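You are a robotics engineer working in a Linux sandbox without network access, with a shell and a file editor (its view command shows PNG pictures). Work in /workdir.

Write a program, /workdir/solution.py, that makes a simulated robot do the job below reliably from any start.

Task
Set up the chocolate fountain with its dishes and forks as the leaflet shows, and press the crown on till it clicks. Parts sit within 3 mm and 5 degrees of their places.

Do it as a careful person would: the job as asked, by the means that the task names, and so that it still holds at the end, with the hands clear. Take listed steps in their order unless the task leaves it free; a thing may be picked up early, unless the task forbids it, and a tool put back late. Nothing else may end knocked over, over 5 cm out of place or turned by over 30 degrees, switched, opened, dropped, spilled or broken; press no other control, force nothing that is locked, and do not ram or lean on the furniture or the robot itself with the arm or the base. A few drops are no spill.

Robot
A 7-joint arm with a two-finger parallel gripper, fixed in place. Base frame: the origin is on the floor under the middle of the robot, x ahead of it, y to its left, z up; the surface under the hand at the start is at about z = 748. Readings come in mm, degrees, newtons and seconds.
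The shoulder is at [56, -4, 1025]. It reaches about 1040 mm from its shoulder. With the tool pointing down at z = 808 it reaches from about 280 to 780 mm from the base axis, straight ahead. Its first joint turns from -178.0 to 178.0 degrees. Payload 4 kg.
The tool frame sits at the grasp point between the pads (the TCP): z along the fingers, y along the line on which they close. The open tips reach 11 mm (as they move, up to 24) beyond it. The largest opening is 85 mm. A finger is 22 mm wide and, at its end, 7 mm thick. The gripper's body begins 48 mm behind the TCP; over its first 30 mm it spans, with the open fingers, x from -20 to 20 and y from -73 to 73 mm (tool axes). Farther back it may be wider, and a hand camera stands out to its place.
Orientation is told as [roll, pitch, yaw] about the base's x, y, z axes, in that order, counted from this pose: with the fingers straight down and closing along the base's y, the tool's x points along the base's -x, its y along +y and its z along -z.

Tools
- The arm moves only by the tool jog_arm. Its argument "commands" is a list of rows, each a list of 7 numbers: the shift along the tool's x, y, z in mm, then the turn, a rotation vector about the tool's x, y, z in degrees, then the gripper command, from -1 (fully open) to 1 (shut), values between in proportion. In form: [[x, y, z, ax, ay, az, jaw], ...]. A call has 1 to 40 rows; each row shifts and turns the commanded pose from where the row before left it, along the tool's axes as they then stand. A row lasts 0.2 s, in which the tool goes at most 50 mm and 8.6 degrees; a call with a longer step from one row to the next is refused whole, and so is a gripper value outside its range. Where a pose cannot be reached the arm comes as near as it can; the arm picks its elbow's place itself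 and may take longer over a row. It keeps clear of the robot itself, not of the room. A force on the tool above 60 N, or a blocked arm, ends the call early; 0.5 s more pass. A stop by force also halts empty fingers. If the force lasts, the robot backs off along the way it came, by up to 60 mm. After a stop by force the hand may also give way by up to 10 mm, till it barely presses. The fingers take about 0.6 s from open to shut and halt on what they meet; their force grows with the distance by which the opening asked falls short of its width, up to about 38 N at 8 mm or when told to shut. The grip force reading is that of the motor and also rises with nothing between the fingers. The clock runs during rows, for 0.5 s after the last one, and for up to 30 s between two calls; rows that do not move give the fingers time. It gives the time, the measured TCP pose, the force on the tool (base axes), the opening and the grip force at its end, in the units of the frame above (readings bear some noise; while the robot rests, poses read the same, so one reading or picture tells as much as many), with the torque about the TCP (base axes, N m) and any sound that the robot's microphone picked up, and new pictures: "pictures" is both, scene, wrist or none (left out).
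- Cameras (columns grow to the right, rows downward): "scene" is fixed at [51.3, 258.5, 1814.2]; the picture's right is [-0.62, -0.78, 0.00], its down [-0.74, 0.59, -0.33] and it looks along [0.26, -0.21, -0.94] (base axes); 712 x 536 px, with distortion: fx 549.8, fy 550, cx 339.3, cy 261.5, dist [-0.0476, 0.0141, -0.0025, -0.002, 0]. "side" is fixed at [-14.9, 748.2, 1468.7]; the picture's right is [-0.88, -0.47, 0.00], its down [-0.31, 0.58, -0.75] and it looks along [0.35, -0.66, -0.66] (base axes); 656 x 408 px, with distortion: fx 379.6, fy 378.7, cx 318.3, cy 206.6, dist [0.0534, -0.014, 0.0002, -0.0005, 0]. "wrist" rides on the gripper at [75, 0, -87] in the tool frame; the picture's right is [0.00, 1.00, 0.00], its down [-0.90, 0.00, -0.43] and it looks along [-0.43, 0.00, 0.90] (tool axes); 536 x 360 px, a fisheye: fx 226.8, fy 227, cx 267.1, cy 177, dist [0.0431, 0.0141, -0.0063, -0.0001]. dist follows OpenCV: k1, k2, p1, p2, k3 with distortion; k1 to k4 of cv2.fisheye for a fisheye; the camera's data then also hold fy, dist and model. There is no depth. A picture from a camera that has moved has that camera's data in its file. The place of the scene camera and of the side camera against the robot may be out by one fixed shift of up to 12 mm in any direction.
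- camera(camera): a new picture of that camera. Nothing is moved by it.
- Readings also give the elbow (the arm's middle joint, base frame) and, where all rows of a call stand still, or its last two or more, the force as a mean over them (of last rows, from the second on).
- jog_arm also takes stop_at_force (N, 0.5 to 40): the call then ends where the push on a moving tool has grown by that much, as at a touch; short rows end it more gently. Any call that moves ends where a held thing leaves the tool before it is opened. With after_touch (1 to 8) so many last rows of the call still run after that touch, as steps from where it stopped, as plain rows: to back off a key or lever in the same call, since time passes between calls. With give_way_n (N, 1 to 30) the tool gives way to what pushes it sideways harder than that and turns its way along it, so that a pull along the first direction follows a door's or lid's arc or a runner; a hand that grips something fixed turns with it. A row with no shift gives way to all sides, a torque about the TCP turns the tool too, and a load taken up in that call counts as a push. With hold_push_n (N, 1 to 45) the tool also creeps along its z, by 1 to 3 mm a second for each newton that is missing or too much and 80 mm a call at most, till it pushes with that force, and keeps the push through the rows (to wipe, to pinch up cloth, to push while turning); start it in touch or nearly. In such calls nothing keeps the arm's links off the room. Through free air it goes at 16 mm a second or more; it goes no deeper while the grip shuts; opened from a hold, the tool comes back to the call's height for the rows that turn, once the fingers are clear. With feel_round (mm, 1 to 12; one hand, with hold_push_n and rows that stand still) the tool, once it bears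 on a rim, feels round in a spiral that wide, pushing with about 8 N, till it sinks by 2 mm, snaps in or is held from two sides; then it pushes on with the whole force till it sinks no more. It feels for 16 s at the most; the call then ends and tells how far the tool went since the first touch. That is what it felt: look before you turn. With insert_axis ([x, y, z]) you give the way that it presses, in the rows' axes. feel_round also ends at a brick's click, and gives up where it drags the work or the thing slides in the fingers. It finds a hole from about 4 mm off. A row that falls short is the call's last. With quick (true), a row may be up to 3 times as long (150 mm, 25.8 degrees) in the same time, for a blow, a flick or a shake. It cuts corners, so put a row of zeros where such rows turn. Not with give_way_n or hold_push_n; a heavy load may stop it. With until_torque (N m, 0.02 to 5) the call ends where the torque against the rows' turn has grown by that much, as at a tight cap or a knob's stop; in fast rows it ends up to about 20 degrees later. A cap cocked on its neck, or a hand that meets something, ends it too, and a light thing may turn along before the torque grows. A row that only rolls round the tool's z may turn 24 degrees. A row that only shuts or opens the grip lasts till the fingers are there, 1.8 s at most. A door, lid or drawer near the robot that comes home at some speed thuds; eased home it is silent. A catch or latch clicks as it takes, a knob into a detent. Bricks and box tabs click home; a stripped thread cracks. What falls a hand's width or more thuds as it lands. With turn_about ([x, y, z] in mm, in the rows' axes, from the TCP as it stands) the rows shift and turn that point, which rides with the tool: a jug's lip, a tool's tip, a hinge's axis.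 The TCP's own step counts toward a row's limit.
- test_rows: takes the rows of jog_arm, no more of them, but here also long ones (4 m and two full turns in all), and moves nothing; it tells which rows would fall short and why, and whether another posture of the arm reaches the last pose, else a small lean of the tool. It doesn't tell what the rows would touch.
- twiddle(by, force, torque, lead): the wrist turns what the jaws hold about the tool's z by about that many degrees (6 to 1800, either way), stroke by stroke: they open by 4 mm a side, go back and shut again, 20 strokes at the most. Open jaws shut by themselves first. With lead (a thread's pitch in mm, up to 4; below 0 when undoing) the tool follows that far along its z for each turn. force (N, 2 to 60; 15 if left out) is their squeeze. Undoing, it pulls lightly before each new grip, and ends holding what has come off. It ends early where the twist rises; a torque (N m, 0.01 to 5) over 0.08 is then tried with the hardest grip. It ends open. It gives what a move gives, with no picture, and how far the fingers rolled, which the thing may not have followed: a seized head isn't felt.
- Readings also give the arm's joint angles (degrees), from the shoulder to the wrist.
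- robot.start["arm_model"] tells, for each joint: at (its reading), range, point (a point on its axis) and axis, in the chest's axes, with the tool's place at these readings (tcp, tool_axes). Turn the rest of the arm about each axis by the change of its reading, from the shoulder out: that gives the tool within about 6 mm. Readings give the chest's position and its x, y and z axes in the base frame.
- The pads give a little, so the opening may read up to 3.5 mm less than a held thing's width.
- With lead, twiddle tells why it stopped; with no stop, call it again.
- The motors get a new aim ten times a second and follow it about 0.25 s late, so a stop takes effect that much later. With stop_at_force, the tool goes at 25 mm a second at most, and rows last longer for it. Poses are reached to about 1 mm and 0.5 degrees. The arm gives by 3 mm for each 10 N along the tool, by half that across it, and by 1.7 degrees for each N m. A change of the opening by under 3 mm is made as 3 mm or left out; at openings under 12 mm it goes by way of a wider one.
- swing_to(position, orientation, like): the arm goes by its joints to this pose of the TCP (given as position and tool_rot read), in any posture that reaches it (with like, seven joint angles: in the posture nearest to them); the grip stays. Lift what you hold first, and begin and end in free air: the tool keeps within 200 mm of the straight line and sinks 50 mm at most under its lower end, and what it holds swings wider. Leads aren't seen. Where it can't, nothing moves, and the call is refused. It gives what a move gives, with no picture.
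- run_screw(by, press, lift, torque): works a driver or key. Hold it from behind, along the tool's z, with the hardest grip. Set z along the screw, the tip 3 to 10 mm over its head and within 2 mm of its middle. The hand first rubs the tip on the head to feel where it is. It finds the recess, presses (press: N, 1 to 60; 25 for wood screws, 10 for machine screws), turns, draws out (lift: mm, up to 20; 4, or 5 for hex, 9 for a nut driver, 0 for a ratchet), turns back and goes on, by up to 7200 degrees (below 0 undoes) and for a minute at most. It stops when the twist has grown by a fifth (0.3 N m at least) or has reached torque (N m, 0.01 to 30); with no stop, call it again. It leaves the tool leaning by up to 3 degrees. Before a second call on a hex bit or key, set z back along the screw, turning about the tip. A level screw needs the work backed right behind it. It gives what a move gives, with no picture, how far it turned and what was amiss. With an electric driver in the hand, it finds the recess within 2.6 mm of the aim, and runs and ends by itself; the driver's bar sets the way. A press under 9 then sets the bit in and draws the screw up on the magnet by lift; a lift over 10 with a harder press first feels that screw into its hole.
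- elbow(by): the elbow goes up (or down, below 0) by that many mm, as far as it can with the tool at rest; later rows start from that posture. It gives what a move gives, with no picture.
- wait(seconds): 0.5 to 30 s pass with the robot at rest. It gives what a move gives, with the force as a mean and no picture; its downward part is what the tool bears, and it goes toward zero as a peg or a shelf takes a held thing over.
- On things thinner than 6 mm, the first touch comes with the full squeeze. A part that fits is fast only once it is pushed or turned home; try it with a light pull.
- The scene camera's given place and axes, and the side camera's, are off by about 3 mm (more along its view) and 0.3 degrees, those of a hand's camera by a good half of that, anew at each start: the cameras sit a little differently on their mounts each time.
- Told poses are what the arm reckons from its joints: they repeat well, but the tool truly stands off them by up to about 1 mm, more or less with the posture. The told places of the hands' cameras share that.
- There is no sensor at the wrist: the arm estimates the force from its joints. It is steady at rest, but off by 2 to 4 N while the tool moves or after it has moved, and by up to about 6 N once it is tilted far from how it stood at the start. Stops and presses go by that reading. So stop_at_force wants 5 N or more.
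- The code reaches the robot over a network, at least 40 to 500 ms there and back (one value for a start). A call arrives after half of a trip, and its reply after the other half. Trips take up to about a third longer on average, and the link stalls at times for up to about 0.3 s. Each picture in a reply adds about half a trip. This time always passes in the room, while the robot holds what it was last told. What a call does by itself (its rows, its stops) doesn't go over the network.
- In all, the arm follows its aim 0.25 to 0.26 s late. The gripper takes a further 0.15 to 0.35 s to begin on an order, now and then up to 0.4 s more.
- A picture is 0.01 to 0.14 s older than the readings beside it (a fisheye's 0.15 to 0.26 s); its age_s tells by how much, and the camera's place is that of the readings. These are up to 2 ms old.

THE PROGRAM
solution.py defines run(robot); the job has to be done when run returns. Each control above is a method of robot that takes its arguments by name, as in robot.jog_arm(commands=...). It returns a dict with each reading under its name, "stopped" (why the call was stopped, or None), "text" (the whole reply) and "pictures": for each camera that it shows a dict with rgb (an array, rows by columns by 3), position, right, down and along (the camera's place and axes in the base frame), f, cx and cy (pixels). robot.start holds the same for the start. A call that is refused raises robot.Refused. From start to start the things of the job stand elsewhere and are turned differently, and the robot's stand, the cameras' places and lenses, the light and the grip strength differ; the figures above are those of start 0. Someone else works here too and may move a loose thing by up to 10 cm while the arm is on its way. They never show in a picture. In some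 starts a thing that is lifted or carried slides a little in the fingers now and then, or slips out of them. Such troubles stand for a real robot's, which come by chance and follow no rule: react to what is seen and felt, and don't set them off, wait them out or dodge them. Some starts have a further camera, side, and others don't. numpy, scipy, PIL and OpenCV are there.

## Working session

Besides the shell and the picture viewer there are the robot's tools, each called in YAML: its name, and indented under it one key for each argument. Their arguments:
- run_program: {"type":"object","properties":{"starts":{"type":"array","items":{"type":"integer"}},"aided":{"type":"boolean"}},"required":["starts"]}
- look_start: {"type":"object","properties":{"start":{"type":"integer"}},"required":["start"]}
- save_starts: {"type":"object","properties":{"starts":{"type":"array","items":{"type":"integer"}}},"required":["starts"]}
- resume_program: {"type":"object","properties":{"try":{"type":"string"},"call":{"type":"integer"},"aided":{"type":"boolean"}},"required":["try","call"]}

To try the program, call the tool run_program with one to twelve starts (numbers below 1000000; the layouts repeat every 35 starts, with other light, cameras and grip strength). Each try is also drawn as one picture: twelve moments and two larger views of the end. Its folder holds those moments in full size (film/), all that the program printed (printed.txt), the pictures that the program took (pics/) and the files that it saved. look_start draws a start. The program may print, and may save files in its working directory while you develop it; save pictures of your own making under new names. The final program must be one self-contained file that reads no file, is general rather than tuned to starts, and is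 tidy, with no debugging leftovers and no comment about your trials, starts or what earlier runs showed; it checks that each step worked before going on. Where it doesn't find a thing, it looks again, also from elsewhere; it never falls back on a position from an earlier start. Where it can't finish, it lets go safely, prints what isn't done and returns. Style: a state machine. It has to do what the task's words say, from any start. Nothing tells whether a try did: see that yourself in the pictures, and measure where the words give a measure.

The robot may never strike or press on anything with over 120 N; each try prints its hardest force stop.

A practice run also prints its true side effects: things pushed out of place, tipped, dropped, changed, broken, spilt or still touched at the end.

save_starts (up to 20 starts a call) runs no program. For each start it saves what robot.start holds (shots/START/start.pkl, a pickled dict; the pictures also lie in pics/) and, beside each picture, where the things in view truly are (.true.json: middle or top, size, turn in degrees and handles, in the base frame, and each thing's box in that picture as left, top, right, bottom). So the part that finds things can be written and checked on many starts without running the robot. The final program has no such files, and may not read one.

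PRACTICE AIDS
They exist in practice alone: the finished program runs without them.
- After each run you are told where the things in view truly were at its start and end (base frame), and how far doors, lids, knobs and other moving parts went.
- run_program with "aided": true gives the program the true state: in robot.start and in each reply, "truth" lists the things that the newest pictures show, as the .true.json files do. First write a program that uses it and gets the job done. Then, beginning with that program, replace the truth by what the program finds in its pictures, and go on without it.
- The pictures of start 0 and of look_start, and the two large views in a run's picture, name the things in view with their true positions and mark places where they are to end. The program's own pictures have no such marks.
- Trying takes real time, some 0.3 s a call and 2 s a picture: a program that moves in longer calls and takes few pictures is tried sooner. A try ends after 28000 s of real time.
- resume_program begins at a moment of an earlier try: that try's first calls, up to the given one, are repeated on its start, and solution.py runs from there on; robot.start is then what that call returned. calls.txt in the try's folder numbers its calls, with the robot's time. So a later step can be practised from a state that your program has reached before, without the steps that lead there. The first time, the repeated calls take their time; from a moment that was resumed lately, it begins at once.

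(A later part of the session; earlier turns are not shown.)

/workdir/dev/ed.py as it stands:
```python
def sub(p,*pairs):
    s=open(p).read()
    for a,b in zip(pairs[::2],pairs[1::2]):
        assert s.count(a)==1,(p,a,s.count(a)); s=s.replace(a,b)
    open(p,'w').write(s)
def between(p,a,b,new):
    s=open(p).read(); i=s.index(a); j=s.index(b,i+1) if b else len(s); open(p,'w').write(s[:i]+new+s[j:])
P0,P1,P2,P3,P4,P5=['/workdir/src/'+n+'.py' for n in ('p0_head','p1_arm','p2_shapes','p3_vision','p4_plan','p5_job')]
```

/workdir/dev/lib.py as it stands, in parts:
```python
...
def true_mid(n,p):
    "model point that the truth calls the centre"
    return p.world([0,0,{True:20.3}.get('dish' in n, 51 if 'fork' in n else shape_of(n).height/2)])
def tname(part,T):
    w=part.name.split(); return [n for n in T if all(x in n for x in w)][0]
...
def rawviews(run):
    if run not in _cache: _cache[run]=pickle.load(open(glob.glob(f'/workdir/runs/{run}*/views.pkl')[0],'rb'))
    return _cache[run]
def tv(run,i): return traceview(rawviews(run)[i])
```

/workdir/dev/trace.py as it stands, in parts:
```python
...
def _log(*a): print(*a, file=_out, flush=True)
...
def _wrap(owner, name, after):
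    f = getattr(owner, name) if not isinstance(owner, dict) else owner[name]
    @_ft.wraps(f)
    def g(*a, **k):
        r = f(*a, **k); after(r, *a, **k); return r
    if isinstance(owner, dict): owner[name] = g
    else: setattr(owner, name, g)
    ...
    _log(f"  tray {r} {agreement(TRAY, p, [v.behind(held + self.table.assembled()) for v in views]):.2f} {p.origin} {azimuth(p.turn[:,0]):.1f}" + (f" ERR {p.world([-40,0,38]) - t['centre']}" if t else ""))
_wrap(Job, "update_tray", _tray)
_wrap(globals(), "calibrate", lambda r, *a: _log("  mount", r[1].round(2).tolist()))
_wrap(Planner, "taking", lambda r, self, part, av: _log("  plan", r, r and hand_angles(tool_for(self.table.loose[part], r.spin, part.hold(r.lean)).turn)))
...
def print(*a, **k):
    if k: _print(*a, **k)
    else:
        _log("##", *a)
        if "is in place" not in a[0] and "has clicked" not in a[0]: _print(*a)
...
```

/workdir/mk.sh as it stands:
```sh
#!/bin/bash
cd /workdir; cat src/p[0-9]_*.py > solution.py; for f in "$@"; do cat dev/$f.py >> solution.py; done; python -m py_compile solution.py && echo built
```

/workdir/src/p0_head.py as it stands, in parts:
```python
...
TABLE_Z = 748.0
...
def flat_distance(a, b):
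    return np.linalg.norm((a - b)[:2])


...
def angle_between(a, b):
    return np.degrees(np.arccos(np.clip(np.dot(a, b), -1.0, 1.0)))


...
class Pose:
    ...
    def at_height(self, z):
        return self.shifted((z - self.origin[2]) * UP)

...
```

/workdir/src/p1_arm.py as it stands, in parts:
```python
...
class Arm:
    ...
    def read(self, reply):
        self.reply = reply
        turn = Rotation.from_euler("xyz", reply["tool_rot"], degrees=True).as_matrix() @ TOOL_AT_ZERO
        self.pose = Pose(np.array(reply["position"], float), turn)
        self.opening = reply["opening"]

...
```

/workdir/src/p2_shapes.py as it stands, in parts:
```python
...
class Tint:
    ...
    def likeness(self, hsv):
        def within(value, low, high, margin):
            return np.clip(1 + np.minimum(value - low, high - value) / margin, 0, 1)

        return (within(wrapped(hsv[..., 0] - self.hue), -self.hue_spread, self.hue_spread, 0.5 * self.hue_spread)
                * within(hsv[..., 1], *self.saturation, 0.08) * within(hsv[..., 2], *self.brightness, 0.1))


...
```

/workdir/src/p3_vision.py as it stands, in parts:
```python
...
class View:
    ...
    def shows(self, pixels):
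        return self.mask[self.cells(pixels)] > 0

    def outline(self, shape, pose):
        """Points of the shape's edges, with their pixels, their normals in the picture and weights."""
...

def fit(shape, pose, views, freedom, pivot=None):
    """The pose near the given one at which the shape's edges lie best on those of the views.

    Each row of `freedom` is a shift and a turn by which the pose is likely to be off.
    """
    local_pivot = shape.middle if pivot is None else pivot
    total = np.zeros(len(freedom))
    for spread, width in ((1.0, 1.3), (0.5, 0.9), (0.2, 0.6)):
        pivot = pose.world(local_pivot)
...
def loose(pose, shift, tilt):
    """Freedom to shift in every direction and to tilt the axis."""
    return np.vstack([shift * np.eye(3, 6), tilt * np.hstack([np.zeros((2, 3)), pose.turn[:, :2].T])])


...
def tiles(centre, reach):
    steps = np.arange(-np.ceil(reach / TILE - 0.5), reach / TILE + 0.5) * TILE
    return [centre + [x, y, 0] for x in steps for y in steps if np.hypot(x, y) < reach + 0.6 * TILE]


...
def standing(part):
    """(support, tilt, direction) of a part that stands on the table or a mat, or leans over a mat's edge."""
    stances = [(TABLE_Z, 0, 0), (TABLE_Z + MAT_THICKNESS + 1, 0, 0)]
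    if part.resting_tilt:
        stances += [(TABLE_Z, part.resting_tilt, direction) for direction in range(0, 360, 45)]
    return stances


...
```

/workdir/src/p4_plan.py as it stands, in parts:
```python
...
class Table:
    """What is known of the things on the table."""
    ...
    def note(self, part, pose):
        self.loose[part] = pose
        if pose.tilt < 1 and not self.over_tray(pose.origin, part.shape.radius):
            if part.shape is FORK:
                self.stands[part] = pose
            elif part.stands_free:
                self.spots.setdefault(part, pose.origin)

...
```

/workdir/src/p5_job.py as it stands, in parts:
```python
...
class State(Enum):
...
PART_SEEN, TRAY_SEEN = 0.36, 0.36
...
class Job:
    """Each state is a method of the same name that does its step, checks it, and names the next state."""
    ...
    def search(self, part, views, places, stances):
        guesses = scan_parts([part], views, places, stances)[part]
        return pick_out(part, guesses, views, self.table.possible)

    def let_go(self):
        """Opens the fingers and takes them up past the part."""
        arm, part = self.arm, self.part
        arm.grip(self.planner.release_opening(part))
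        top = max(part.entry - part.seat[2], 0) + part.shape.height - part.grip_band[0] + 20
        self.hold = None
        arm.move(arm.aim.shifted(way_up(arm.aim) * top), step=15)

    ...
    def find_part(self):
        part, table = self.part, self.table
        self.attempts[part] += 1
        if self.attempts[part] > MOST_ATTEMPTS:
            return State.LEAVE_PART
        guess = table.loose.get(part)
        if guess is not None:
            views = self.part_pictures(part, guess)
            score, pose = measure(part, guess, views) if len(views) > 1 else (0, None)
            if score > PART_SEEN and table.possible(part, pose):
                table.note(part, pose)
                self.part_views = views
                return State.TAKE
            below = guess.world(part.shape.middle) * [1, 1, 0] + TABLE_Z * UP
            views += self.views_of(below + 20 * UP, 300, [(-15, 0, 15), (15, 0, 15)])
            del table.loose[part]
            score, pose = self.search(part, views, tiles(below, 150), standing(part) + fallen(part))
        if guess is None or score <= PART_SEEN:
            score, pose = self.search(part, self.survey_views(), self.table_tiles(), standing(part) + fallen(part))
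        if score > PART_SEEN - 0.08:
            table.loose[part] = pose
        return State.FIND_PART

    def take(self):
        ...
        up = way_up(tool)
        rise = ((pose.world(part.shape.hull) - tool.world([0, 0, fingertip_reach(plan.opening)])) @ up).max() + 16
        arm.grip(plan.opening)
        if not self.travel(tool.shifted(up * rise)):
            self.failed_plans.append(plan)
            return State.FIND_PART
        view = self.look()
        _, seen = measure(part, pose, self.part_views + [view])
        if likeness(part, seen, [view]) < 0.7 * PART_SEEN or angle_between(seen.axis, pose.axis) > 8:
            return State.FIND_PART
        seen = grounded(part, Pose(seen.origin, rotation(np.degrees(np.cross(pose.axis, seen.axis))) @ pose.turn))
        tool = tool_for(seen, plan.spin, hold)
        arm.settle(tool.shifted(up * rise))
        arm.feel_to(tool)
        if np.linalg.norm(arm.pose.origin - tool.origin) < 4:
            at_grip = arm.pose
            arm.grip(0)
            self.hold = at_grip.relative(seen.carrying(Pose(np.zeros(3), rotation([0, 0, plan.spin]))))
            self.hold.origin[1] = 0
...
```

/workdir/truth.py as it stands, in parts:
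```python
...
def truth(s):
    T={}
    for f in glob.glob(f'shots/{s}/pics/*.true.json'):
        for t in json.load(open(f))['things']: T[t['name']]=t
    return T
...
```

```bash
cd /workdir && python - <<'E'
exec(open('dev/ed.py').read())
sub(P5,'''    def let_go(self):''','''    def notice_moves(self, views):
        """Notes anew the things that could be in the way of gripping the part; tells whether one has moved."""
        table, moved = self.table, False
        centre = table.loose[self.part].origin
        for part, pose in list(table.loose.items()):
            if part is self.part or flat_distance(pose.origin, centre) > 220 or likeness(part, pose, views) > PART_SEEN:
                continue
            places = [place for place in tiles(pose.at_height(TABLE_Z).origin, 105) if flat_distance(place, centre) < 130]
            score, seen = self.search(part, views, places, standing(part))
            if score > PART_SEEN + 0.08:
                table.note(part, seen)
                moved = moved or flat_distance(seen.origin, pose.origin) > 12
        return moved

    def let_go(self):''','''                self.part_views = views
                return State.TAKE''','''                self.part_views = views
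                self.notice_moves(views)
                return State.TAKE''','''        if likeness(part, seen, [view]) < 0.7 * PART_SEEN or angle_between(seen.axis, pose.axis) > 8:
            return State.FIND_PART
''','''        if (likeness(part, seen, [view]) < 0.7 * PART_SEEN or angle_between(seen.axis, pose.axis) > 8
                or self.notice_moves([view])):
            return State.FIND_PART
''')
E
cat > dev/nm.py <<'E'
exec(open('dev/lib.py').read())
_po=pick_out
def pick_out(part,*a):
    r=_po(part,*a); LOG.append((part,r)); return r
for run in sys.argv[1:]:
    V=rawviews(run); print('==',run); frame=[Pose(*v['tray']) for v in V if v['tray']][0]; tot=0
    for i,v in enumerate(V):
        if v['part'] and not v['hold'] and v['part'] in v['loose'] and v['opening']<84 and i>12:
            for idx in ([i-2,i-1],[i]):
                views=[tv(run,k) for k in idx]; w=views[-1]
                J=Job.__new__(Job); T=J.table=Table(); T.frame=frame; T.tray=w.tray; T.placed=w.placed; J.part=w.part
                for k,p in w.loose.items(): T.note(k,p)
                if J.part not in T.loose: continue
                LOG=[]; t0=time.time(); m=J.notice_moves(views); tot+=time.time()-t0
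                for part,(s,p) in LOG:
                    if s>0.3:
                        try: e=(true_mid(part.name,p)-w.truth[tname(part,w.truth)]['centre']).round()
                        except Exception: e=None
                        if e is None or np.abs(e).max()>5 or flat_distance(p.origin,w.loose[part].origin)>8: print(idx,J.part.name,'|',part.name,f'{s:.2f} tilt {p.tilt:.0f} moved {flat_distance(p.origin,w.loose[part].origin):.0f} err',e,m)
    print(f'cpu {tot:.0f}')
E
nproc; for r in 015_start122 014_start82 015_start136 015_start104; do python dev/nm.py $r > /tmp/nm_$r.txt 2>&1 & done; wait; cat /tmp/nm_*.txt
```

```text
2
== 014_start82
[21] auger | purple fork 0.41 tilt 0 moved 42 err [ 36.  20. -15.] False
[59, 60] crown | green fork 0.33 tilt 0 moved 70 err [-70.   1. -13.] False
[59, 60] crown | orange fork 0.33 tilt 0 moved 50 err [-24. -46. -14.] False
[67, 68] fudge dish | marshmallow dish 0.75 tilt 0 moved 57 err [-1. -1.  1.] True
[67, 68] fudge dish | purple fork 0.51 tilt 0 moved 14 err [ 13.  -4. -13.] True
[69] fudge dish | marshmallow dish 0.72 tilt 2 moved 58 err [-2.  1. -1.] True
[95, 96] strawberry dish | blue fork 0.34 tilt 0 moved 14 err [ 14.  -7. -14.] False
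cpu 21
== 015_start104
[21] auger | orange fork 0.54 tilt 1 moved 53 err [53. -1. -1.] True
[21] auger | purple fork 0.51 tilt 1 moved 101 err [-22.  97.  -2.] True
[29] tower | green fork 0.41 tilt 0 moved 45 err [26. 36. -2.] False
[59, 60] crown | green fork 0.38 tilt 0 moved 41 err [ 40.  11. -19.] False
[59, 60] crown | blue fork 0.44 tilt 0 moved 15 err [-15.  -4. -14.] False
[59, 60] crown | orange fork 0.38 tilt 0 moved 94 err [ 87. -36. -18.] False
[59, 60] crown | purple fork 0.38 tilt 0 moved 59 err [ -6.  57. -18.] False
[61] crown | green fork 0.37 tilt 0 moved 106 err [ 77.  71. -15.] True
[61] crown | blue fork 0.44 tilt 0 moved 37 err [ 30.  21. -14.] True
[61] crown | purple fork 0.45 tilt 0 moved 87 err [ 85. -21.  -2.] True
[77] banana dish | purple fork 0.48 tilt 0 moved 122 err [-81. -92. -15.] True
cpu 18
== 015_start122
[21] auger | fudge dish 0.39 tilt 22 moved 98 err [35. 87. -5.] True
[21] auger | blue fork 0.51 tilt 3 moved 144 err [-96. 109. -15.] True
[21] auger | orange fork 0.50 tilt 0 moved 65 err [ 61. -23.  -3.] True
[21] auger | purple fork 0.46 tilt 0 moved 103 err [-18. 102.  -2.] True
[29] tower | fudge dish 0.32 tilt 22 moved 130 err [99. 74. -5.] True
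[29] tower | green fork 0.46 tilt 0 moved 27 err [10. 25. -3.] True
[29] tower | purple fork 0.46 tilt 0 moved 78 err [ -1.  79. -15.] True
[59, 60] crown | green fork 0.39 tilt 3 moved 100 err [70. 67. -0.] False
[59, 60] crown | purple fork 0.37 tilt 3 moved 115 err [ 27. 111.   1.] False
[61] crown | green fork 0.52 tilt 0 moved 85 err [ 74.  41. -15.] True
[61] crown | blue fork 0.52 tilt 0 moved 83 err [ 79. -14.  -0.] True
[61] crown | orange fork 0.51 tilt 0 moved 112 err [112.  -3. -16.] True
[61] crown | purple fork 0.53 tilt 0 moved 94 err [  8.  95. -17.] True
[67, 68] fudge dish | marshmallow dish 0.74 tilt 0 moved 68 err [-0. -0.  2.] True
[69] fudge dish | marshmallow dish 0.67 tilt 1 moved 68 err [-1. -0.  1.] True
[69] fudge dish | blue fork 0.33 tilt 0 moved 60 err [-30.  56. -13.] True
[70, 71] fudge dish | marshmallow dish 0.73 tilt 0 moved 68 err [-0. -0.  1.] True
[72] fudge dish | marshmallow dish 0.64 tilt 0 moved 68 err [-1. -0.  1.] True
[85, 86] banana dish | strawberry dish 0.31 tilt 15 moved 36 err [-11. -18.   0.] False
[87] banana dish | strawberry dish 0.47 tilt 22 moved 29 err [ 14. -18.   1.] True
[112] strawberry dish | green fork 0.37 tilt 0 moved 70 err [ 22. -67. -13.] False
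[112] strawberry dish | blue fork 0.32 tilt 0 moved 77 err [-77.  21.  -2.] False
[112] strawberry dish | orange fork 0.33 tilt 3 moved 135 err [-107.  -86.   -2.] False
[112] strawberry dish | purple fork 0.35 tilt 0 moved 41 err [-31. -25.  -1.] False
cpu 21
== 015_start136
[21] auger | blue fork 0.35 tilt 0 moved 67 err [ -8.  65. -15.] False
[21] auger | orange fork 0.39 tilt 0 moved 63 err [ 59. -24. -16.] False
[21] auger | purple fork 0.43 tilt 2 moved 81 err [-41.  66.  -2.] False
[44] large tier | small tier 0.35 tilt 0 moved 70 err [-28. -63.  -1.] False
[68] crown | green fork 0.53 tilt 0 moved 91 err [82. 39. -4.] True
[68] crown | blue fork 0.53 tilt 0 moved 80 err [ 78. -25.  -3.] True
[68] crown | purple fork 0.52 tilt 0 moved 93 err [25. 89. -4.] True
[90, 91] marshmallow dish | green fork 0.37 tilt 0 moved 90 err [-76.  47. -14.] False
[90, 91] marshmallow dish | orange fork 0.35 tilt 0 moved 37 err [-36.   1.  -3.] False
[92] marshmallow dish | green fork 0.33 tilt 0 moved 30 err [-25.  15. -14.] False
[92] marshmallow dish | orange fork 0.35 tilt 0 moved 38 err [ 22. -31.  -2.] False
[92] marshmallow dish | purple fork 0.33 tilt 0 moved 96 err [-73.  62. -13.] False
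[98, 99] strawberry dish | blue fork 0.33 tilt 0 moved 66 err [-32.  56.  -2.] False
[98, 99] strawberry dish | orange fork 0.33 tilt 0 moved 132 err [108. -75. -13.] False
[100] strawberry dish | orange fork 0.38 tilt 0 moved 114 err [-65. -93. -16.] False
cpu 22
```

```bash
cd /workdir && python - <<'E'
exec(open('dev/ed.py').read())
between(P5,'    def notice_moves','    def let_go(self):','''    def notice_moves(self, views):
        """Notes anew the things that could be in the way of gripping the part; tells whether one has moved."""
        table, moved = self.table, False
        centre = table.loose[self.part].origin
        others = [(part, pose) for part, pose in table.loose.items()
                  if part is not self.part and part.stands_free and flat_distance(pose.origin, centre) < 220]
        for part, pose in others:
            if likeness(part, pose, views) > PART_SEEN:
                continue
            places = [place for place in tiles(pose.at_height(TABLE_Z).origin, 105) if flat_distance(place, centre) < 130]
            score, seen = self.search(part, views, places, standing(part))
            if score > PART_SEEN + 0.1 and share_in_view(part.shape, seen, views) > 0.7:
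                table.note(part, seen)
                moved = moved or flat_distance(seen.origin, pose.origin) > 12
        return moved

''')
sub(P3,'''def fit(shape, pose, views, freedom, pivot=None):''','''def share_in_view(shape, pose, views):
    """How much of the shape's outline the best of the views shows."""
    return max(view.shows(view.outline(shape, pose)[1]).mean() for view in views)


def fit(shape, pose, views, freedom, pivot=None):''')
E
sed -i "s/f'{s:.2f} tilt/f'{s:.2f} share {share_in_view(part.shape,p,views):.2f} tilt/" dev/nm.py
(for r in 015_start122 014_start82 015_start136 014_start87 011_start72; do python dev/nm.py $r; done > /tmp/nm_a.txt 2>&1 &  for r in 015_start104 015_start106 014_start101 013_start73 011_start90; do python dev/nm.py $r; done > /tmp/nm_b.txt 2>&1; wait); cat /tmp/nm_[ab].txt
```

```text
== 015_start122
[21] auger | fudge dish 0.39 share 0.16 tilt 22 moved 98 err [35. 87. -5.] False
[29] tower | fudge dish 0.32 share 0.05 tilt 22 moved 130 err [99. 74. -5.] False
[67, 68] fudge dish | marshmallow dish 0.74 share 1.00 tilt 0 moved 68 err [-0. -0.  2.] True
[69] fudge dish | marshmallow dish 0.66 share 0.94 tilt 1 moved 68 err [-1. -0.  1.] True
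[70, 71] fudge dish | marshmallow dish 0.73 share 1.00 tilt 0 moved 68 err [-0. -0.  1.] True
[72] fudge dish | marshmallow dish 0.64 share 1.00 tilt 0 moved 68 err [-1. -0.  1.] True
[85, 86] banana dish | strawberry dish 0.31 share 0.43 tilt 15 moved 36 err [-11. -18.   0.] False
[87] banana dish | strawberry dish 0.45 share 1.00 tilt 22 moved 29 err [ 14. -18.   1.] False
[104] marshmallow dish | strawberry dish 0.30 share 0.04 tilt 0 moved 107 err [-92.  46.   8.] False
cpu 6
== 014_start82
[67, 68] fudge dish | marshmallow dish 0.76 share 1.00 tilt 0 moved 57 err [-1. -1.  1.] True
[69] fudge dish | marshmallow dish 0.72 share 0.64 tilt 2 moved 58 err [-3.  1. -1.] False
cpu 5
== 015_start136
[44] large tier | small tier 0.35 share 0.09 tilt 0 moved 70 err [-28. -63.  -1.] False
cpu 6
== 014_start87
[13] basin | small tier 0.34 share 0.28 tilt 19 moved 34 err [ 9. 37. -4.] False
[21] auger | fudge dish 0.34 share 0.25 tilt 21 moved 98 err [32. 85. -6.] False
[29] tower | fudge dish 0.31 share 0.07 tilt 0 moved 126 err [97. 80.  1.] False
[82, 83] banana dish | strawberry dish 0.30 share 0.38 tilt 22 moved 42 err [-15. -21.   2.] False
cpu 3
== 011_start72
cpu 3
== 015_start104
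cpu 4
== 015_start106
[13] basin | small tier 0.30 share 0.22 tilt 9 moved 33 err [ 0. 35. -6.] False
[68] crown | banana dish 0.36 share 0.08 tilt 19 moved 101 err [105.  22.  -3.] False
[84] banana dish | strawberry dish 0.46 share 0.25 tilt 0 moved 15 err [-15.   2. -12.] False
cpu 3
== 014_start101
[83] banana dish | strawberry dish 0.59 share 1.00 tilt 0 moved 10 err [-7.  9. -3.] False
[91] marshmallow dish | strawberry dish 0.30 share 0.19 tilt 0 moved 104 err [-82. -66.   2.] False
cpu 6
== 013_start73
cpu 5
== 011_start90
[17] basin | small tier 0.40 share 0.21 tilt 9 moved 2 err [-1. -2. -6.] False
[24] auger | fudge dish 0.36 share 0.14 tilt 21 moved 95 err [ 83. -28.  -5.] False
[24] auger | strawberry dish 0.32 share 0.17 tilt 21 moved 94 err [75. 42. -5.] False
[73] banana dish | marshmallow dish 0.41 share 0.13 tilt 22 moved 90 err [-41. -77.   1.] False
cpu 3
```

```bash
cd /workdir && python - <<'E'
exec(open('dev/ed.py').read())
sub(P5,'''            if score > PART_SEEN + 0.1 and share_in_view(part.shape, seen, views) > 0.7:
                table.note(part, seen)
                moved = moved or flat_distance(seen.origin, pose.origin) > 12
''','''            if (score > PART_SEEN + 0.1 and share_in_view(part.shape, seen, views) > 0.6
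                    and flat_distance(seen.origin, pose.origin) > 15):
                table.note(part, seen)
                moved = True
''')
sub('/workdir/dev/trace.py','''_wrap(Job, "update_tray", _tray)''','''_wrap(Job, "update_tray", _tray)
_wrap(Job, "notice_moves", lambda r, self, v: r and _log("## neighbour moved"))''')
E
sed -i 's/    def notice_moves(self, views):/    def notice_moves(self, views):/' src/p5_job.py; ./mk.sh trace
```

```text
built
```

run_program:
  starts: [105,109,112,113,114,115,116,118,120,121,123,124]
  aided: true

```text
start 105: the program ran to its end; ended at 836 s after 527 calls; force stops 0; side effects: none; picture: runs/016_start105/film.png
truly, at the start (base frame, mm): chocolate fountain base middle [412.0, 38.0, 786.0], turned -90.0 degrees; fountain basin middle [470.0, 396.0, 775.0], turned -88.0 degrees; spiral auger middle [505.0, -262.0, 825.0], turned -88.0 degrees; fountain tower middle [502.0, -172.0, 828.0], turned -88.0 degrees; large fountain tier middle [327.0, 260.0, 776.0], turned -88.0 degrees; middle fountain tier middle [266.0, 430.0, 773.0], turned 28.0 degrees; small fountain tier middle [494.0, 249.0, 773.0], turned -88.0 degrees; strawberry dish middle [311.0, -301.0, 780.0], turned -88.0 degrees; marshmallow dish middle [307.0, -169.0, 780.0], turned -88.0 degrees; banana dish middle [313.0, -367.0, 780.0], turned -88.0 degrees; fudge dish middle [309.0, -235.0, 780.0], turned -88.0 degrees; blue dipping fork middle [413.0, -364.0, 814.0], turned -88.0 degrees; green dipping fork middle [409.0, -232.0, 814.0], turned -88.0 degrees; orange dipping fork middle [406.0, -166.0, 814.0], turned -88.0 degrees; purple dipping fork middle [411.0, -298.0, 814.0], turned -88.0 degrees; fountain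 crown middle [245.0, -310.0, 766.0], turned -75.0 degrees
truly, at the end (base frame, mm): chocolate fountain base middle [412.0, 38.0, 786.0], turned -90.0 degrees; fountain basin middle [452.0, 38.0, 819.0], turned -148.0 degrees; spiral auger middle [451.0, 38.0, 873.0], turned -50.0 degrees; fountain tower middle [451.0, 38.0, 876.0], turned -62.0 degrees; large fountain tier middle [451.0, 38.0, 854.0], turned -58.0 degrees; middle fountain tier middle [452.0, 39.0, 886.0], turned -28.0 degrees; small fountain tier middle [452.0, 39.0, 917.0], turned -109.0 degrees; strawberry dish middle [326.0, 135.0, 776.0], turned 24.0 degrees; marshmallow dish middle [326.0, 71.0, 776.0], turned -111.0 degrees; banana dish middle [327.0, 6.0, 776.0], turned 24.0 degrees; fudge dish middle [326.0, -58.0, 776.0], turned -50.0 degrees; blue dipping fork middle [400.0, 146.0, 816.0], turned -17.0 degrees; green dipping fork middle [474.0, 146.0, 816.0], turned -35.0 degrees; orange dipping fork middle [474.0, -70.0, 816.0], turned -74.0 degrees; purple dipping fork middle [400.0, -70.0, 816.0], turned -67.0 degrees; fountain crown middle [451.0, 38.0, 948.0], turned -46.0 degrees
The fountain is set up.

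start 109: the program ran to its end; ended at 727 s after 377 calls; force stops 0; side effects: none; picture: runs/016_start109/film.png
truly, at the start (base frame, mm): chocolate fountain base middle [335.0, 530.0, 786.0], turned -45.0 degrees; fountain basin middle [115.0, 847.0, 775.0], turned -45.0 degrees; spiral auger middle [618.0, 389.0, 825.0], turned -45.0 degrees; fountain tower middle [554.0, 453.0, 828.0], turned -45.0 degrees; large fountain tier middle [103.0, 651.0, 776.0], turned -45.0 degrees; middle fountain tier middle [-78.0, 762.0, 771.0], turned -34.0 degrees; small fountain tier middle [233.0, 756.0, 773.0], turned -45.0 degrees; strawberry dish middle [432.0, 197.0, 768.0], turned 82.0 degrees; marshmallow dish middle [384.0, 317.0, 780.0], turned 61.0 degrees; banana dish middle [550.0, 181.0, 780.0], turned -45.0 degrees; fudge dish middle [457.0, 274.0, 780.0], turned -45.0 degrees; blue dipping fork middle [621.0, 252.0, 814.0], turned -45.0 degrees; green dipping fork middle [528.0, 345.0, 814.0], turned -45.0 degrees; orange dipping fork middle [481.0, 392.0, 814.0], turned -45.0 degrees; purple dipping fork middle [574.0, 298.0, 814.0], turned -45.0 degrees; fountain crown middle [682.0, 325.0, 772.0], turned -45.0 degrees
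truly, at the end (base frame, mm): chocolate fountain base middle [335.0, 530.0, 786.0], turned -45.0 degrees; fountain basin middle [363.0, 559.0, 819.0], turned -68.0 degrees; spiral auger middle [618.0, 389.0, 825.0], turned -45.0 degrees; fountain tower middle [554.0, 453.0, 828.0], turned -45.0 degrees; large fountain tier middle [103.0, 651.0, 776.0], turned -45.0 degrees; middle fountain tier middle [-78.0, 762.0, 771.0], turned -34.0 degrees; small fountain tier middle [233.0, 756.0, 773.0], turned -45.0 degrees; strawberry dish middle [206.0, 537.0, 776.0], turned 157.0 degrees; marshmallow dish middle [251.0, 493.0, 776.0], turned 9.0 degrees; banana dish middle [297.0, 447.0, 776.0], turned 30.0 degrees; fudge dish middle [343.0, 402.0, 776.0], turned -30.0 degrees; blue dipping fork middle [250.0, 598.0, 816.0], turned 6.0 degrees; green dipping fork middle [303.0, 651.0, 816.0], turned -15.0 degrees; orange dipping fork middle [455.0, 498.0, 816.0], turned -37.0 degrees; purple dipping fork middle [403.0, 446.0, 816.0], turned -25.0 degrees; fountain crown middle [682.0, 325.0, 772.0], turned -45.0 degrees
The auger cannot be gripped where it lies.
The auger cannot be gripped where it lies.
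The auger cannot be gripped where it lies.
The auger cannot be gripped where it lies.
The auger cannot be gripped where it lies.
The auger cannot be gripped where it lies.
Not done: the auger is not in place; the tower is not in place; the large tier is not in place; the middle tier is not in place; the small tier is not in place; the crown is not in place; the crown has not clicked.

start 112: the program ran to its end; ended at 1015 s after 536 calls; force stops 0; side effects: none; picture: runs/016_start112/film.png
truly, at the start (base frame, mm): chocolate fountain base middle [264.0, 389.0, 786.0], turned -45.0 degrees; fountain basin middle [59.0, 693.0, 775.0], turned -45.0 degrees; spiral auger middle [547.0, 248.0, 825.0], turned -45.0 degrees; fountain tower middle [484.0, 311.0, 828.0], turned -45.0 degrees; large fountain tier middle [46.0, 496.0, 776.0], turned -45.0 degrees; middle fountain tier middle [-65.0, 594.0, 775.0], turned -45.0 degrees; small fountain tier middle [177.0, 601.0, 773.0], turned -45.0 degrees; strawberry dish middle [433.0, 86.0, 780.0], turned -45.0 degrees; marshmallow dish middle [275.0, 144.0, 774.0], turned -172.0 degrees; banana dish middle [467.0, 6.0, 780.0], turned -44.0 degrees; fudge dish middle [386.0, 133.0, 780.0], turned -45.0 degrees; blue dipping fork middle [550.0, 111.0, 814.0], turned -45.0 degrees; green dipping fork middle [457.0, 204.0, 814.0], turned -45.0 degrees; orange dipping fork middle [410.0, 250.0, 814.0], turned -45.0 degrees; purple dipping fork middle [503.0, 157.0, 814.0], turned -45.0 degrees; fountain crown middle [611.0, 184.0, 772.0], turned -45.0 degrees
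truly, at the end (base frame, mm): chocolate fountain base middle [264.0, 389.0, 786.0], turned -45.0 degrees; fountain basin middle [293.0, 417.0, 819.0], turned -75.0 degrees; spiral auger middle [293.0, 417.0, 873.0], turned -15.0 degrees; fountain tower middle [294.0, 418.0, 876.0], turned -66.0 degrees; large fountain tier middle [294.0, 418.0, 854.0], turned -82.0 degrees; middle fountain tier middle [294.0, 419.0, 886.0], turned -88.0 degrees; small fountain tier middle [294.0, 418.0, 917.0], turned -68.0 degrees; strawberry dish middle [135.0, 396.0, 776.0], turned 45.0 degrees; marshmallow dish middle [180.0, 351.0, 776.0], turned -71.0 degrees; banana dish middle [227.0, 306.0, 776.0], turned 61.0 degrees; fudge dish middle [272.0, 260.0, 776.0], turned 15.0 degrees; blue dipping fork middle [179.0, 457.0, 816.0], turned 19.0 degrees; green dipping fork middle [232.0, 509.0, 816.0], turned -1.0 degrees; orange dipping fork middle [385.0, 357.0, 816.0], turned -37.0 degrees; purple dipping fork middle [332.0, 304.0, 816.0], turned -22.0 degrees; fountain crown middle [294.0, 418.0, 948.0], turned -9.0 degrees
The fountain is set up.

start 113: the program ran to its end; ended at 897 s after 511 calls; force stops 0; side effects: none; picture: runs/016_start113/film.png
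truly, at the start (base frame, mm): chocolate fountain base middle [300.0, 354.0, 786.0], turned -45.0 degrees; fountain basin middle [97.0, 643.0, 775.0], turned -43.0 degrees; spiral auger middle [576.0, 206.0, 825.0], turned -46.0 degrees; fountain tower middle [514.0, 270.0, 828.0], turned -46.0 degrees; large fountain tier middle [90.0, 446.0, 776.0], turned -43.0 degrees; middle fountain tier middle [-25.0, 541.0, 775.0], turned -43.0 degrees; small fountain tier middle [217.0, 555.0, 773.0], turned -43.0 degrees; strawberry dish middle [459.0, -8.0, 780.0], turned 136.0 degrees; marshmallow dish middle [367.0, 142.0, 780.0], turned -46.0 degrees; banana dish middle [508.0, -75.0, 774.0], turned 68.0 degrees; fudge dish middle [407.0, 53.0, 780.0], turned -168.0 degrees; blue dipping fork middle [577.0, 68.0, 814.0], turned -46.0 degrees; green dipping fork middle [485.0, 164.0, 814.0], turned -46.0 degrees; orange dipping fork middle [439.0, 211.0, 814.0], turned -46.0 degrees; purple dipping fork middle [531.0, 116.0, 814.0], turned -46.0 degrees; fountain crown middle [639.0, 141.0, 772.0], turned -46.0 degrees
truly, at the end (base frame, mm): chocolate fountain base middle [300.0, 354.0, 786.0], turned -45.0 degrees; fountain basin middle [329.0, 382.0, 819.0], turned -81.0 degrees; spiral auger middle [328.0, 382.0, 873.0], turned -16.0 degrees; fountain tower middle [329.0, 382.0, 876.0], turned -50.0 degrees; large fountain tier middle [329.0, 383.0, 854.0], turned -74.0 degrees; middle fountain tier middle [329.0, 383.0, 886.0], turned -89.0 degrees; small fountain tier middle [330.0, 382.0, 917.0], turned -65.0 degrees; strawberry dish middle [171.0, 362.0, 776.0], turned -119.0 degrees; marshmallow dish middle [215.0, 316.0, 776.0], turned -76.0 degrees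; banana dish middle [262.0, 271.0, 776.0], turned -150.0 degrees; fudge dish middle [307.0, 226.0, 776.0], turned -130.0 degrees; blue dipping fork middle [215.0, 421.0, 816.0], turned 13.0 degrees; green dipping fork middle [267.0, 474.0, 816.0], turned -2.0 degrees; orange dipping fork middle [420.0, 321.0, 816.0], turned -31.0 degrees; purple dipping fork middle [368.0, 269.0, 816.0], turned -17.0 degrees; fountain crown middle [329.0, 382.0, 948.0], turned -15.0 degrees
The fountain is set up.

start 114: the program ran to its end; ended at 835 s after 534 calls; force stops 0; side effects: none; picture: runs/016_start114/film.png
truly, at the start (base frame, mm): chocolate fountain base middle [300.0, 354.0, 786.0], turned -45.0 degrees; fountain basin middle [105.0, 646.0, 775.0], turned -45.0 degrees; spiral auger middle [583.0, 212.0, 825.0], turned -45.0 degrees; fountain tower middle [519.0, 276.0, 828.0], turned -45.0 degrees; large fountain tier middle [93.0, 449.0, 776.0], turned -45.0 degrees; middle fountain tier middle [-19.0, 546.0, 775.0], turned -45.0 degrees; small fountain tier middle [222.0, 555.0, 773.0], turned -45.0 degrees; strawberry dish middle [468.0, 51.0, 780.0], turned -45.0 degrees; marshmallow dish middle [375.0, 144.0, 780.0], turned -45.0 degrees; banana dish middle [515.0, 4.0, 780.0], turned -45.0 degrees; fudge dish middle [421.0, 98.0, 780.0], turned -45.0 degrees; blue dipping fork middle [585.0, 75.0, 814.0], turned -45.0 degrees; green dipping fork middle [492.0, 168.0, 814.0], turned -45.0 degrees; orange dipping fork middle [445.0, 215.0, 814.0], turned -45.0 degrees; purple dipping fork middle [539.0, 122.0, 814.0], turned -45.0 degrees; fountain crown middle [544.0, -66.0, 760.0], turned 151.0 degrees
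truly, at the end (base frame, mm): chocolate fountain base middle [300.0, 354.0, 786.0], turned -45.0 degrees; fountain basin middle [329.0, 382.0, 819.0], turned -75.0 degrees; spiral auger middle [328.0, 382.0, 873.0], turned -18.0 degrees; fountain tower middle [329.0, 381.0, 876.0], turned -42.0 degrees; large fountain tier middle [329.0, 381.0, 854.0], turned -76.0 degrees; middle fountain tier middle [329.0, 381.0, 886.0], turned -90.0 degrees; small fountain tier middle [329.0, 381.0, 917.0], turned -66.0 degrees; strawberry dish middle [172.0, 361.0, 776.0], turned 44.0 degrees; marshmallow dish middle [216.0, 315.0, 776.0], turned -75.0 degrees; banana dish middle [262.0, 270.0, 776.0], turned 68.0 degrees; fudge dish middle [307.0, 225.0, 776.0], turned 8.0 degrees; blue dipping fork middle [215.0, 421.0, 816.0], turned 15.0 degrees; green dipping fork middle [267.0, 474.0, 816.0], turned 0.0 degrees; orange dipping fork middle [420.0, 321.0, 816.0], turned -31.0 degrees; purple dipping fork middle [368.0, 269.0, 816.0], turned -16.0 degrees; fountain crown middle [329.0, 381.0, 948.0], turned -105.0 degrees
The fountain is set up.

start 115: the program ran to its end; ended at 953 s after 524 calls; force stops 0; side effects: none; picture: runs/016_start115/film.png
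truly, at the start (base frame, mm): chocolate fountain base middle [335.0, 460.0, 786.0], turned -45.0 degrees; fountain basin middle [124.0, 762.0, 775.0], turned -44.0 degrees; spiral auger middle [618.0, 318.0, 825.0], turned -45.0 degrees; fountain tower middle [554.0, 382.0, 828.0], turned -45.0 degrees; large fountain tier middle [116.0, 565.0, 776.0], turned -44.0 degrees; middle fountain tier middle [2.0, 660.0, 775.0], turned -44.0 degrees; small fountain tier middle [243.0, 672.0, 773.0], turned -44.0 degrees; strawberry dish middle [503.0, 157.0, 780.0], turned -45.0 degrees; marshmallow dish middle [393.0, 239.0, 780.0], turned 26.0 degrees; banana dish middle [552.0, 39.0, 775.0], turned 70.0 degrees; fudge dish middle [457.0, 204.0, 780.0], turned -45.0 degrees; blue dipping fork middle [621.0, 181.0, 814.0], turned -45.0 degrees; green dipping fork middle [527.0, 275.0, 814.0], turned -45.0 degrees; orange dipping fork middle [481.0, 321.0, 814.0], turned -45.0 degrees; purple dipping fork middle [574.0, 228.0, 814.0], turned -45.0 degrees; fountain crown middle [682.0, 255.0, 772.0], turned -45.0 degrees
truly, at the end (base frame, mm): chocolate fountain base middle [335.0, 460.0, 786.0], turned -45.0 degrees; fountain basin middle [364.0, 488.0, 819.0], turned -67.0 degrees; spiral auger middle [364.0, 488.0, 873.0], turned -13.0 degrees; fountain tower middle [365.0, 487.0, 876.0], turned 0.0 degrees; large fountain tier middle [366.0, 487.0, 854.0], turned -73.0 degrees; middle fountain tier middle [365.0, 486.0, 886.0], turned -82.0 degrees; small fountain tier middle [365.0, 487.0, 917.0], turned -58.0 degrees; strawberry dish middle [206.0, 467.0, 776.0], turned 38.0 degrees; marshmallow dish middle [252.0, 421.0, 776.0], turned -19.0 degrees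; banana dish middle [297.0, 377.0, 776.0], turned -147.0 degrees; fudge dish middle [343.0, 332.0, 776.0], turned 15.0 degrees; blue dipping fork middle [250.0, 528.0, 816.0], turned 8.0 degrees; green dipping fork middle [302.0, 580.0, 816.0], turned -8.0 degrees; orange dipping fork middle [455.0, 427.0, 816.0], turned -37.0 degrees; purple dipping fork middle [403.0, 375.0, 816.0], turned -23.0 degrees; fountain crown middle [365.0, 487.0, 948.0], turned -28.0 degrees
The fountain is set up.

start 116: the program ran to its end; ended at 852 s after 506 calls; force stops 0; side effects: none; picture: runs/016_start116/film.png
truly, at the start (base frame, mm): chocolate fountain base middle [370.0, 495.0, 786.0], turned -45.0 degrees; fountain basin middle [165.0, 799.0, 775.0], turned -45.0 degrees; spiral auger middle [653.0, 354.0, 825.0], turned -45.0 degrees; fountain tower middle [590.0, 417.0, 828.0], turned -45.0 degrees; large fountain tier middle [152.0, 603.0, 776.0], turned -45.0 degrees; middle fountain tier middle [-30.0, 701.0, 771.0], turned -71.0 degrees; small fountain tier middle [283.0, 707.0, 773.0], turned -45.0 degrees; strawberry dish middle [519.0, 173.0, 780.0], turned 144.0 degrees; marshmallow dish middle [445.0, 286.0, 780.0], turned -45.0 degrees; banana dish middle [590.0, 67.0, 768.0], turned 18.0 degrees; fudge dish middle [492.0, 239.0, 780.0], turned -45.0 degrees; blue dipping fork middle [656.0, 217.0, 814.0], turned -45.0 degrees; green dipping fork middle [563.0, 310.0, 814.0], turned -45.0 degrees; orange dipping fork middle [516.0, 357.0, 814.0], turned -45.0 degrees; purple dipping fork middle [609.0, 263.0, 814.0], turned -45.0 degrees; fountain crown middle [717.0, 290.0, 772.0], turned -45.0 degrees
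truly, at the end (base frame, mm): chocolate fountain base middle [370.0, 495.0, 786.0], turned -45.0 degrees; fountain basin middle [399.0, 524.0, 819.0], turned -67.0 degrees; spiral auger middle [399.0, 524.0, 873.0], turned -15.0 degrees; fountain tower middle [400.0, 524.0, 876.0], turned 7.0 degrees; large fountain tier middle [400.0, 523.0, 854.0], turned -67.0 degrees; middle fountain tier middle [400.0, 524.0, 886.0], turned -109.0 degrees; small fountain tier middle [400.0, 525.0, 917.0], turned -59.0 degrees; strawberry dish middle [242.0, 503.0, 776.0], turned -133.0 degrees; marshmallow dish middle [287.0, 457.0, 776.0], turned -89.0 degrees; banana dish middle [333.0, 412.0, 776.0], turned 100.0 degrees; fudge dish middle [377.0, 365.0, 776.0], turned 30.0 degrees; blue dipping fork middle [285.0, 563.0, 816.0], turned -2.0 degrees; green dipping fork middle [338.0, 615.0, 816.0], turned -9.0 degrees; orange dipping fork middle [491.0, 463.0, 816.0], turned -36.0 degrees; purple dipping fork middle [438.0, 410.0, 816.0], turned -23.0 degrees; fountain crown middle [400.0, 524.0, 948.0], turned -7.0 degrees
The fountain is set up.

start 118: the program ran to its end; ended at 1118 s after 541 calls; force stops 0; side effects: none; picture: runs/016_start118/film.png
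truly, at the start (base frame, mm): chocolate fountain base middle [229.0, 424.0, 786.0], turned -45.0 degrees; fountain basin middle [24.0, 728.0, 775.0], turned -45.0 degrees; spiral auger middle [512.0, 283.0, 825.0], turned -45.0 degrees; fountain tower middle [448.0, 347.0, 828.0], turned -45.0 degrees; large fountain tier middle [11.0, 532.0, 776.0], turned -45.0 degrees; middle fountain tier middle [-157.0, 633.0, 772.0], turned 36.0 degrees; small fountain tier middle [141.0, 636.0, 773.0], turned -45.0 degrees; strawberry dish middle [257.0, 201.0, 780.0], turned 110.0 degrees; marshmallow dish middle [370.0, 50.0, 774.0], turned -35.0 degrees; banana dish middle [444.0, 75.0, 780.0], turned -45.0 degrees; fudge dish middle [351.0, 168.0, 780.0], turned -45.0 degrees; blue dipping fork middle [515.0, 146.0, 814.0], turned -45.0 degrees; green dipping fork middle [421.0, 239.0, 814.0], turned -45.0 degrees; orange dipping fork middle [375.0, 286.0, 814.0], turned -45.0 degrees; purple dipping fork middle [468.0, 193.0, 814.0], turned -45.0 degrees; fountain crown middle [575.0, 219.0, 772.0], turned -45.0 degrees
truly, at the end (base frame, mm): chocolate fountain base middle [229.0, 424.0, 786.0], turned -45.0 degrees; fountain basin middle [257.0, 453.0, 819.0], turned -68.0 degrees; spiral auger middle [257.0, 453.0, 873.0], turned -8.0 degrees; fountain tower middle [257.0, 453.0, 876.0], turned -21.0 degrees; large fountain tier middle [257.0, 453.0, 854.0], turned -74.0 degrees; middle fountain tier middle [257.0, 453.0, 886.0], turned -16.0 degrees; small fountain tier middle [257.0, 452.0, 917.0], turned -59.0 degrees; strawberry dish middle [101.0, 432.0, 776.0], turned 169.0 degrees; marshmallow dish middle [146.0, 387.0, 776.0], turned 91.0 degrees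; banana dish middle [192.0, 341.0, 776.0], turned 52.0 degrees; fudge dish middle [236.0, 295.0, 776.0], turned -51.0 degrees; blue dipping fork middle [144.0, 492.0, 816.0], turned 23.0 degrees; green dipping fork middle [196.0, 545.0, 816.0], turned 0.0 degrees; orange dipping fork middle [349.0, 392.0, 816.0], turned -38.0 degrees; purple dipping fork middle [297.0, 339.0, 816.0], turned -15.0 degrees; fountain crown middle [257.0, 453.0, 948.0], turned 0.0 degrees
The fingers missed the fudge dish.
The fountain is set up.

start 120: the program ran to its end; ended at 1084 s after 525 calls; force stops 0; side effects: none; picture: runs/016_start120/film.png
truly, at the start (base frame, mm): chocolate fountain base middle [412.0, 38.0, 786.0], turned -90.0 degrees; fountain basin middle [469.0, 422.0, 775.0], turned -86.0 degrees; spiral auger middle [512.0, -262.0, 825.0], turned -90.0 degrees; fountain tower middle [512.0, -172.0, 828.0], turned -90.0 degrees; large fountain tier middle [330.0, 283.0, 776.0], turned -86.0 degrees; middle fountain tier middle [269.0, 406.0, 775.0], turned 15.0 degrees; small fountain tier middle [497.0, 275.0, 773.0], turned -86.0 degrees; strawberry dish middle [317.0, -295.0, 780.0], turned -90.0 degrees; marshmallow dish middle [248.0, -184.0, 774.0], turned -95.0 degrees; banana dish middle [296.0, -392.0, 780.0], turned -42.0 degrees; fudge dish middle [317.0, -229.0, 780.0], turned -90.0 degrees; blue dipping fork middle [417.0, -361.0, 814.0], turned -90.0 degrees; green dipping fork middle [417.0, -229.0, 814.0], turned -90.0 degrees; orange dipping fork middle [417.0, -163.0, 814.0], turned -90.0 degrees; purple dipping fork middle [417.0, -295.0, 814.0], turned -90.0 degrees; fountain crown middle [512.0, -352.0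, 772.0], turned -90.0 degrees
truly, at the end (base frame, mm): chocolate fountain base middle [412.0, 38.0, 786.0], turned -90.0 degrees; fountain basin middle [451.0, 37.0, 819.0], turned -147.0 degrees; spiral auger middle [451.0, 38.0, 873.0], turned -51.0 degrees; fountain tower middle [451.0, 37.0, 876.0], turned -62.0 degrees; large fountain tier middle [452.0, 38.0, 854.0], turned -139.0 degrees; middle fountain tier middle [451.0, 38.0, 886.0], turned -37.0 degrees; small fountain tier middle [452.0, 38.0, 917.0], turned -116.0 degrees; strawberry dish middle [327.0, 135.0, 776.0], turned 15.0 degrees; marshmallow dish middle [325.0, 70.0, 776.0], turned 63.0 degrees; banana dish middle [327.0, 6.0, 776.0], turned 63.0 degrees; fudge dish middle [326.0, -59.0, 776.0], turned -52.0 degrees; blue dipping fork middle [400.0, 146.0, 816.0], turned -23.0 degrees; green dipping fork middle [474.0, 146.0, 816.0], turned -38.0 degrees; orange dipping fork middle [474.0, -70.0, 816.0], turned -76.0 degrees; purple dipping fork middle [400.0, -70.0, 816.0], turned -69.0 degrees; fountain crown middle [451.0, 37.0, 948.0], turned -53.0 degrees
The fountain is set up.

start 121: the program ran to its end; ended at 908 s after 511 calls; force stops 0; side effects: none; picture: runs/016_start121/film.png
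truly, at the start (base frame, mm): chocolate fountain base middle [194.0, 460.0, 786.0], turned -45.0 degrees; fountain basin middle [-12.0, 764.0, 775.0], turned -45.0 degrees; spiral auger middle [476.0, 318.0, 825.0], turned -45.0 degrees; fountain tower middle [413.0, 382.0, 828.0], turned -45.0 degrees; large fountain tier middle [-24.0, 567.0, 776.0], turned -45.0 degrees; middle fountain tier middle [-140.0, 624.0, 775.0], turned 46.0 degrees; small fountain tier middle [106.0, 672.0, 773.0], turned -45.0 degrees; strawberry dish middle [407.0, 78.0, 780.0], turned 4.0 degrees; marshmallow dish middle [269.0, 250.0, 780.0], turned -45.0 degrees; banana dish middle [311.0, 106.0, 774.0], turned -7.0 degrees; fudge dish middle [315.0, 204.0, 780.0], turned -45.0 degrees; blue dipping fork middle [479.0, 181.0, 814.0], turned -45.0 degrees; green dipping fork middle [386.0, 275.0, 814.0], turned -45.0 degrees; orange dipping fork middle [339.0, 321.0, 814.0], turned -45.0 degrees; purple dipping fork middle [433.0, 228.0, 814.0], turned -45.0 degrees; fountain crown middle [540.0, 255.0, 772.0], turned -45.0 degrees
truly, at the end (base frame, mm): chocolate fountain base middle [194.0, 460.0, 786.0], turned -45.0 degrees; fountain basin middle [221.0, 487.0, 819.0], turned -69.0 degrees; spiral auger middle [221.0, 488.0, 873.0], turned -11.0 degrees; fountain tower middle [222.0, 487.0, 876.0], turned 1.0 degrees; large fountain tier middle [222.0, 486.0, 854.0], turned -68.0 degrees; middle fountain tier middle [222.0, 486.0, 886.0], turned 16.0 degrees; small fountain tier middle [222.0, 486.0, 917.0], turned -52.0 degrees; strawberry dish middle [66.0, 467.0, 776.0], turned 94.0 degrees; marshmallow dish middle [109.0, 422.0, 776.0], turned -15.0 degrees;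 banana dish middle [155.0, 376.0, 776.0], turned 132.0 degrees; fudge dish middle [202.0, 331.0, 776.0], turned 23.0 degrees; blue dipping fork middle [109.0, 528.0, 816.0], turned 14.0 degrees; green dipping fork middle [161.0, 580.0, 816.0], turned 0.0 degrees; orange dipping fork middle [314.0, 427.0, 816.0], turned -38.0 degrees; purple dipping fork middle [261.0, 375.0, 816.0], turned -15.0 degrees; fountain crown middle [222.0, 487.0, 948.0], turned 9.0 degrees
The fountain is set up.

start 123: the program ran to its end; ended at 696 s after 397 calls; force stops 0; side effects: none; picture: runs/016_start123/film.png
truly, at the start (base frame, mm): chocolate fountain base middle [229.0, 495.0, 786.0], turned -45.0 degrees; fountain basin middle [24.0, 799.0, 775.0], turned -45.0 degrees; spiral auger middle [512.0, 354.0, 825.0], turned -45.0 degrees; fountain tower middle [448.0, 417.0, 828.0], turned -45.0 degrees; large fountain tier middle [11.0, 602.0, 776.0], turned -45.0 degrees; middle fountain tier middle [-100.0, 700.0, 775.0], turned -45.0 degrees; small fountain tier middle [141.0, 707.0, 773.0], turned -45.0 degrees; strawberry dish middle [438.0, 90.0, 780.0], turned 139.0 degrees; marshmallow dish middle [304.0, 286.0, 780.0], turned -45.0 degrees; banana dish middle [332.0, 159.0, 774.0], turned -120.0 degrees; fudge dish middle [351.0, 239.0, 780.0], turned -45.0 degrees; blue dipping fork middle [515.0, 216.0, 814.0], turned -45.0 degrees; green dipping fork middle [421.0, 310.0, 814.0], turned -45.0 degrees; orange dipping fork middle [375.0, 356.0, 814.0], turned -45.0 degrees; purple dipping fork middle [468.0, 263.0, 814.0], turned -45.0 degrees; fountain crown middle [576.0, 290.0, 772.0], turned -45.0 degrees
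truly, at the end (base frame, mm): chocolate fountain base middle [229.0, 495.0, 786.0], turned -45.0 degrees; fountain basin middle [258.0, 523.0, 819.0], turned -61.0 degrees; spiral auger middle [512.0, 353.0, 825.0], turned -45.0 degrees; fountain tower middle [448.0, 417.0, 828.0], turned -46.0 degrees; large fountain tier middle [11.0, 602.0, 776.0], turned -45.0 degrees; middle fountain tier middle [-100.0, 700.0, 775.0], turned -45.0 degrees; small fountain tier middle [141.0, 707.0, 773.0], turned -45.0 degrees; strawberry dish middle [101.0, 502.0, 776.0], turned -131.0 degrees; marshmallow dish middle [146.0, 457.0, 776.0], turned 0.0 degrees; banana dish middle [191.0, 411.0, 776.0], turned -64.0 degrees; fudge dish middle [237.0, 367.0, 776.0], turned 30.0 degrees; blue dipping fork middle [144.0, 563.0, 816.0], turned 1.0 degrees; green dipping fork middle [197.0, 615.0, 816.0], turned -7.0 degrees; orange dipping fork middle [349.0, 462.0, 816.0], turned -30.0 degrees; purple dipping fork middle [297.0, 410.0, 816.0], turned -16.0 degrees; fountain crown middle [576.0, 290.0, 772.0], turned -45.0 degrees
The fingers missed the auger.
The fingers missed the auger.
The auger cannot be gripped where it lies.
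The auger cannot be gripped where it lies.
The auger cannot be gripped where it lies.
The auger cannot be gripped where it lies.
Not done: the auger is not in place; the tower is not in place; the large tier is not in place; the middle tier is not in place; the small tier is not in place; the crown is not in place; the crown has not clicked.

start 124: the program ran to its end; ended at 918 s after 534 calls; force stops 0; side effects: none; picture: runs/016_start124/film.png
truly, at the start (base frame, mm): chocolate fountain base middle [300.0, 424.0, 786.0], turned -45.0 degrees; fountain basin middle [84.0, 734.0, 775.0], turned -45.0 degrees; spiral auger middle [577.0, 277.0, 825.0], turned -42.0 degrees; fountain tower middle [509.0, 337.0, 828.0], turned -42.0 degrees; large fountain tier middle [70.0, 538.0, 776.0], turned -45.0 degrees; middle fountain tier middle [-41.0, 636.0, 775.0], turned -45.0 degrees; small fountain tier middle [201.0, 642.0, 773.0], turned -45.0 degrees; strawberry dish middle [472.0, 109.0, 780.0], turned -42.0 degrees; marshmallow dish middle [373.0, 197.0, 780.0], turned -42.0 degrees; banana dish middle [487.0, 5.0, 775.0], turned 167.0 degrees; fudge dish middle [423.0, 153.0, 780.0], turned -42.0 degrees; blue dipping fork middle [588.0, 140.0, 814.0], turned -42.0 degrees; green dipping fork middle [489.0, 228.0, 814.0], turned -42.0 degrees; orange dipping fork middle [440.0, 272.0, 814.0], turned -42.0 degrees; purple dipping fork middle [538.0, 184.0, 814.0], turned -42.0 degrees; fountain crown middle [644.0, 217.0, 772.0], turned -42.0 degrees
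truly, at the end (base frame, mm): chocolate fountain base middle [300.0, 424.0, 786.0], turned -45.0 degrees; fountain basin middle [328.0, 452.0, 819.0], turned -75.0 degrees; spiral auger middle [328.0, 452.0, 873.0], turned -12.0 degrees; fountain tower middle [329.0, 452.0, 876.0], turned 34.0 degrees; large fountain tier middle [329.0, 451.0, 854.0], turned -75.0 degrees; middle fountain tier middle [329.0, 451.0, 886.0], turned -83.0 degrees; small fountain tier middle [329.0, 452.0, 917.0], turned -60.0 degrees; strawberry dish middle [171.0, 432.0, 776.0], turned 48.0 degrees; marshmallow dish middle [217.0, 387.0, 776.0], turned -79.0 degrees; banana dish middle [261.0, 341.0, 776.0], turned -119.0 degrees; fudge dish middle [306.0, 296.0, 776.0], turned 19.0 degrees; blue dipping fork middle [215.0, 492.0, 816.0], turned 19.0 degrees; green dipping fork middle [267.0, 545.0, 816.0], turned -7.0 degrees; orange dipping fork middle [420.0, 392.0, 816.0], turned -34.0 degrees; purple dipping fork middle [368.0, 339.0, 816.0], turned -19.0 degrees; fountain crown middle [329.0, 452.0, 948.0], turned -8.0 degrees
The fountain is set up.
```

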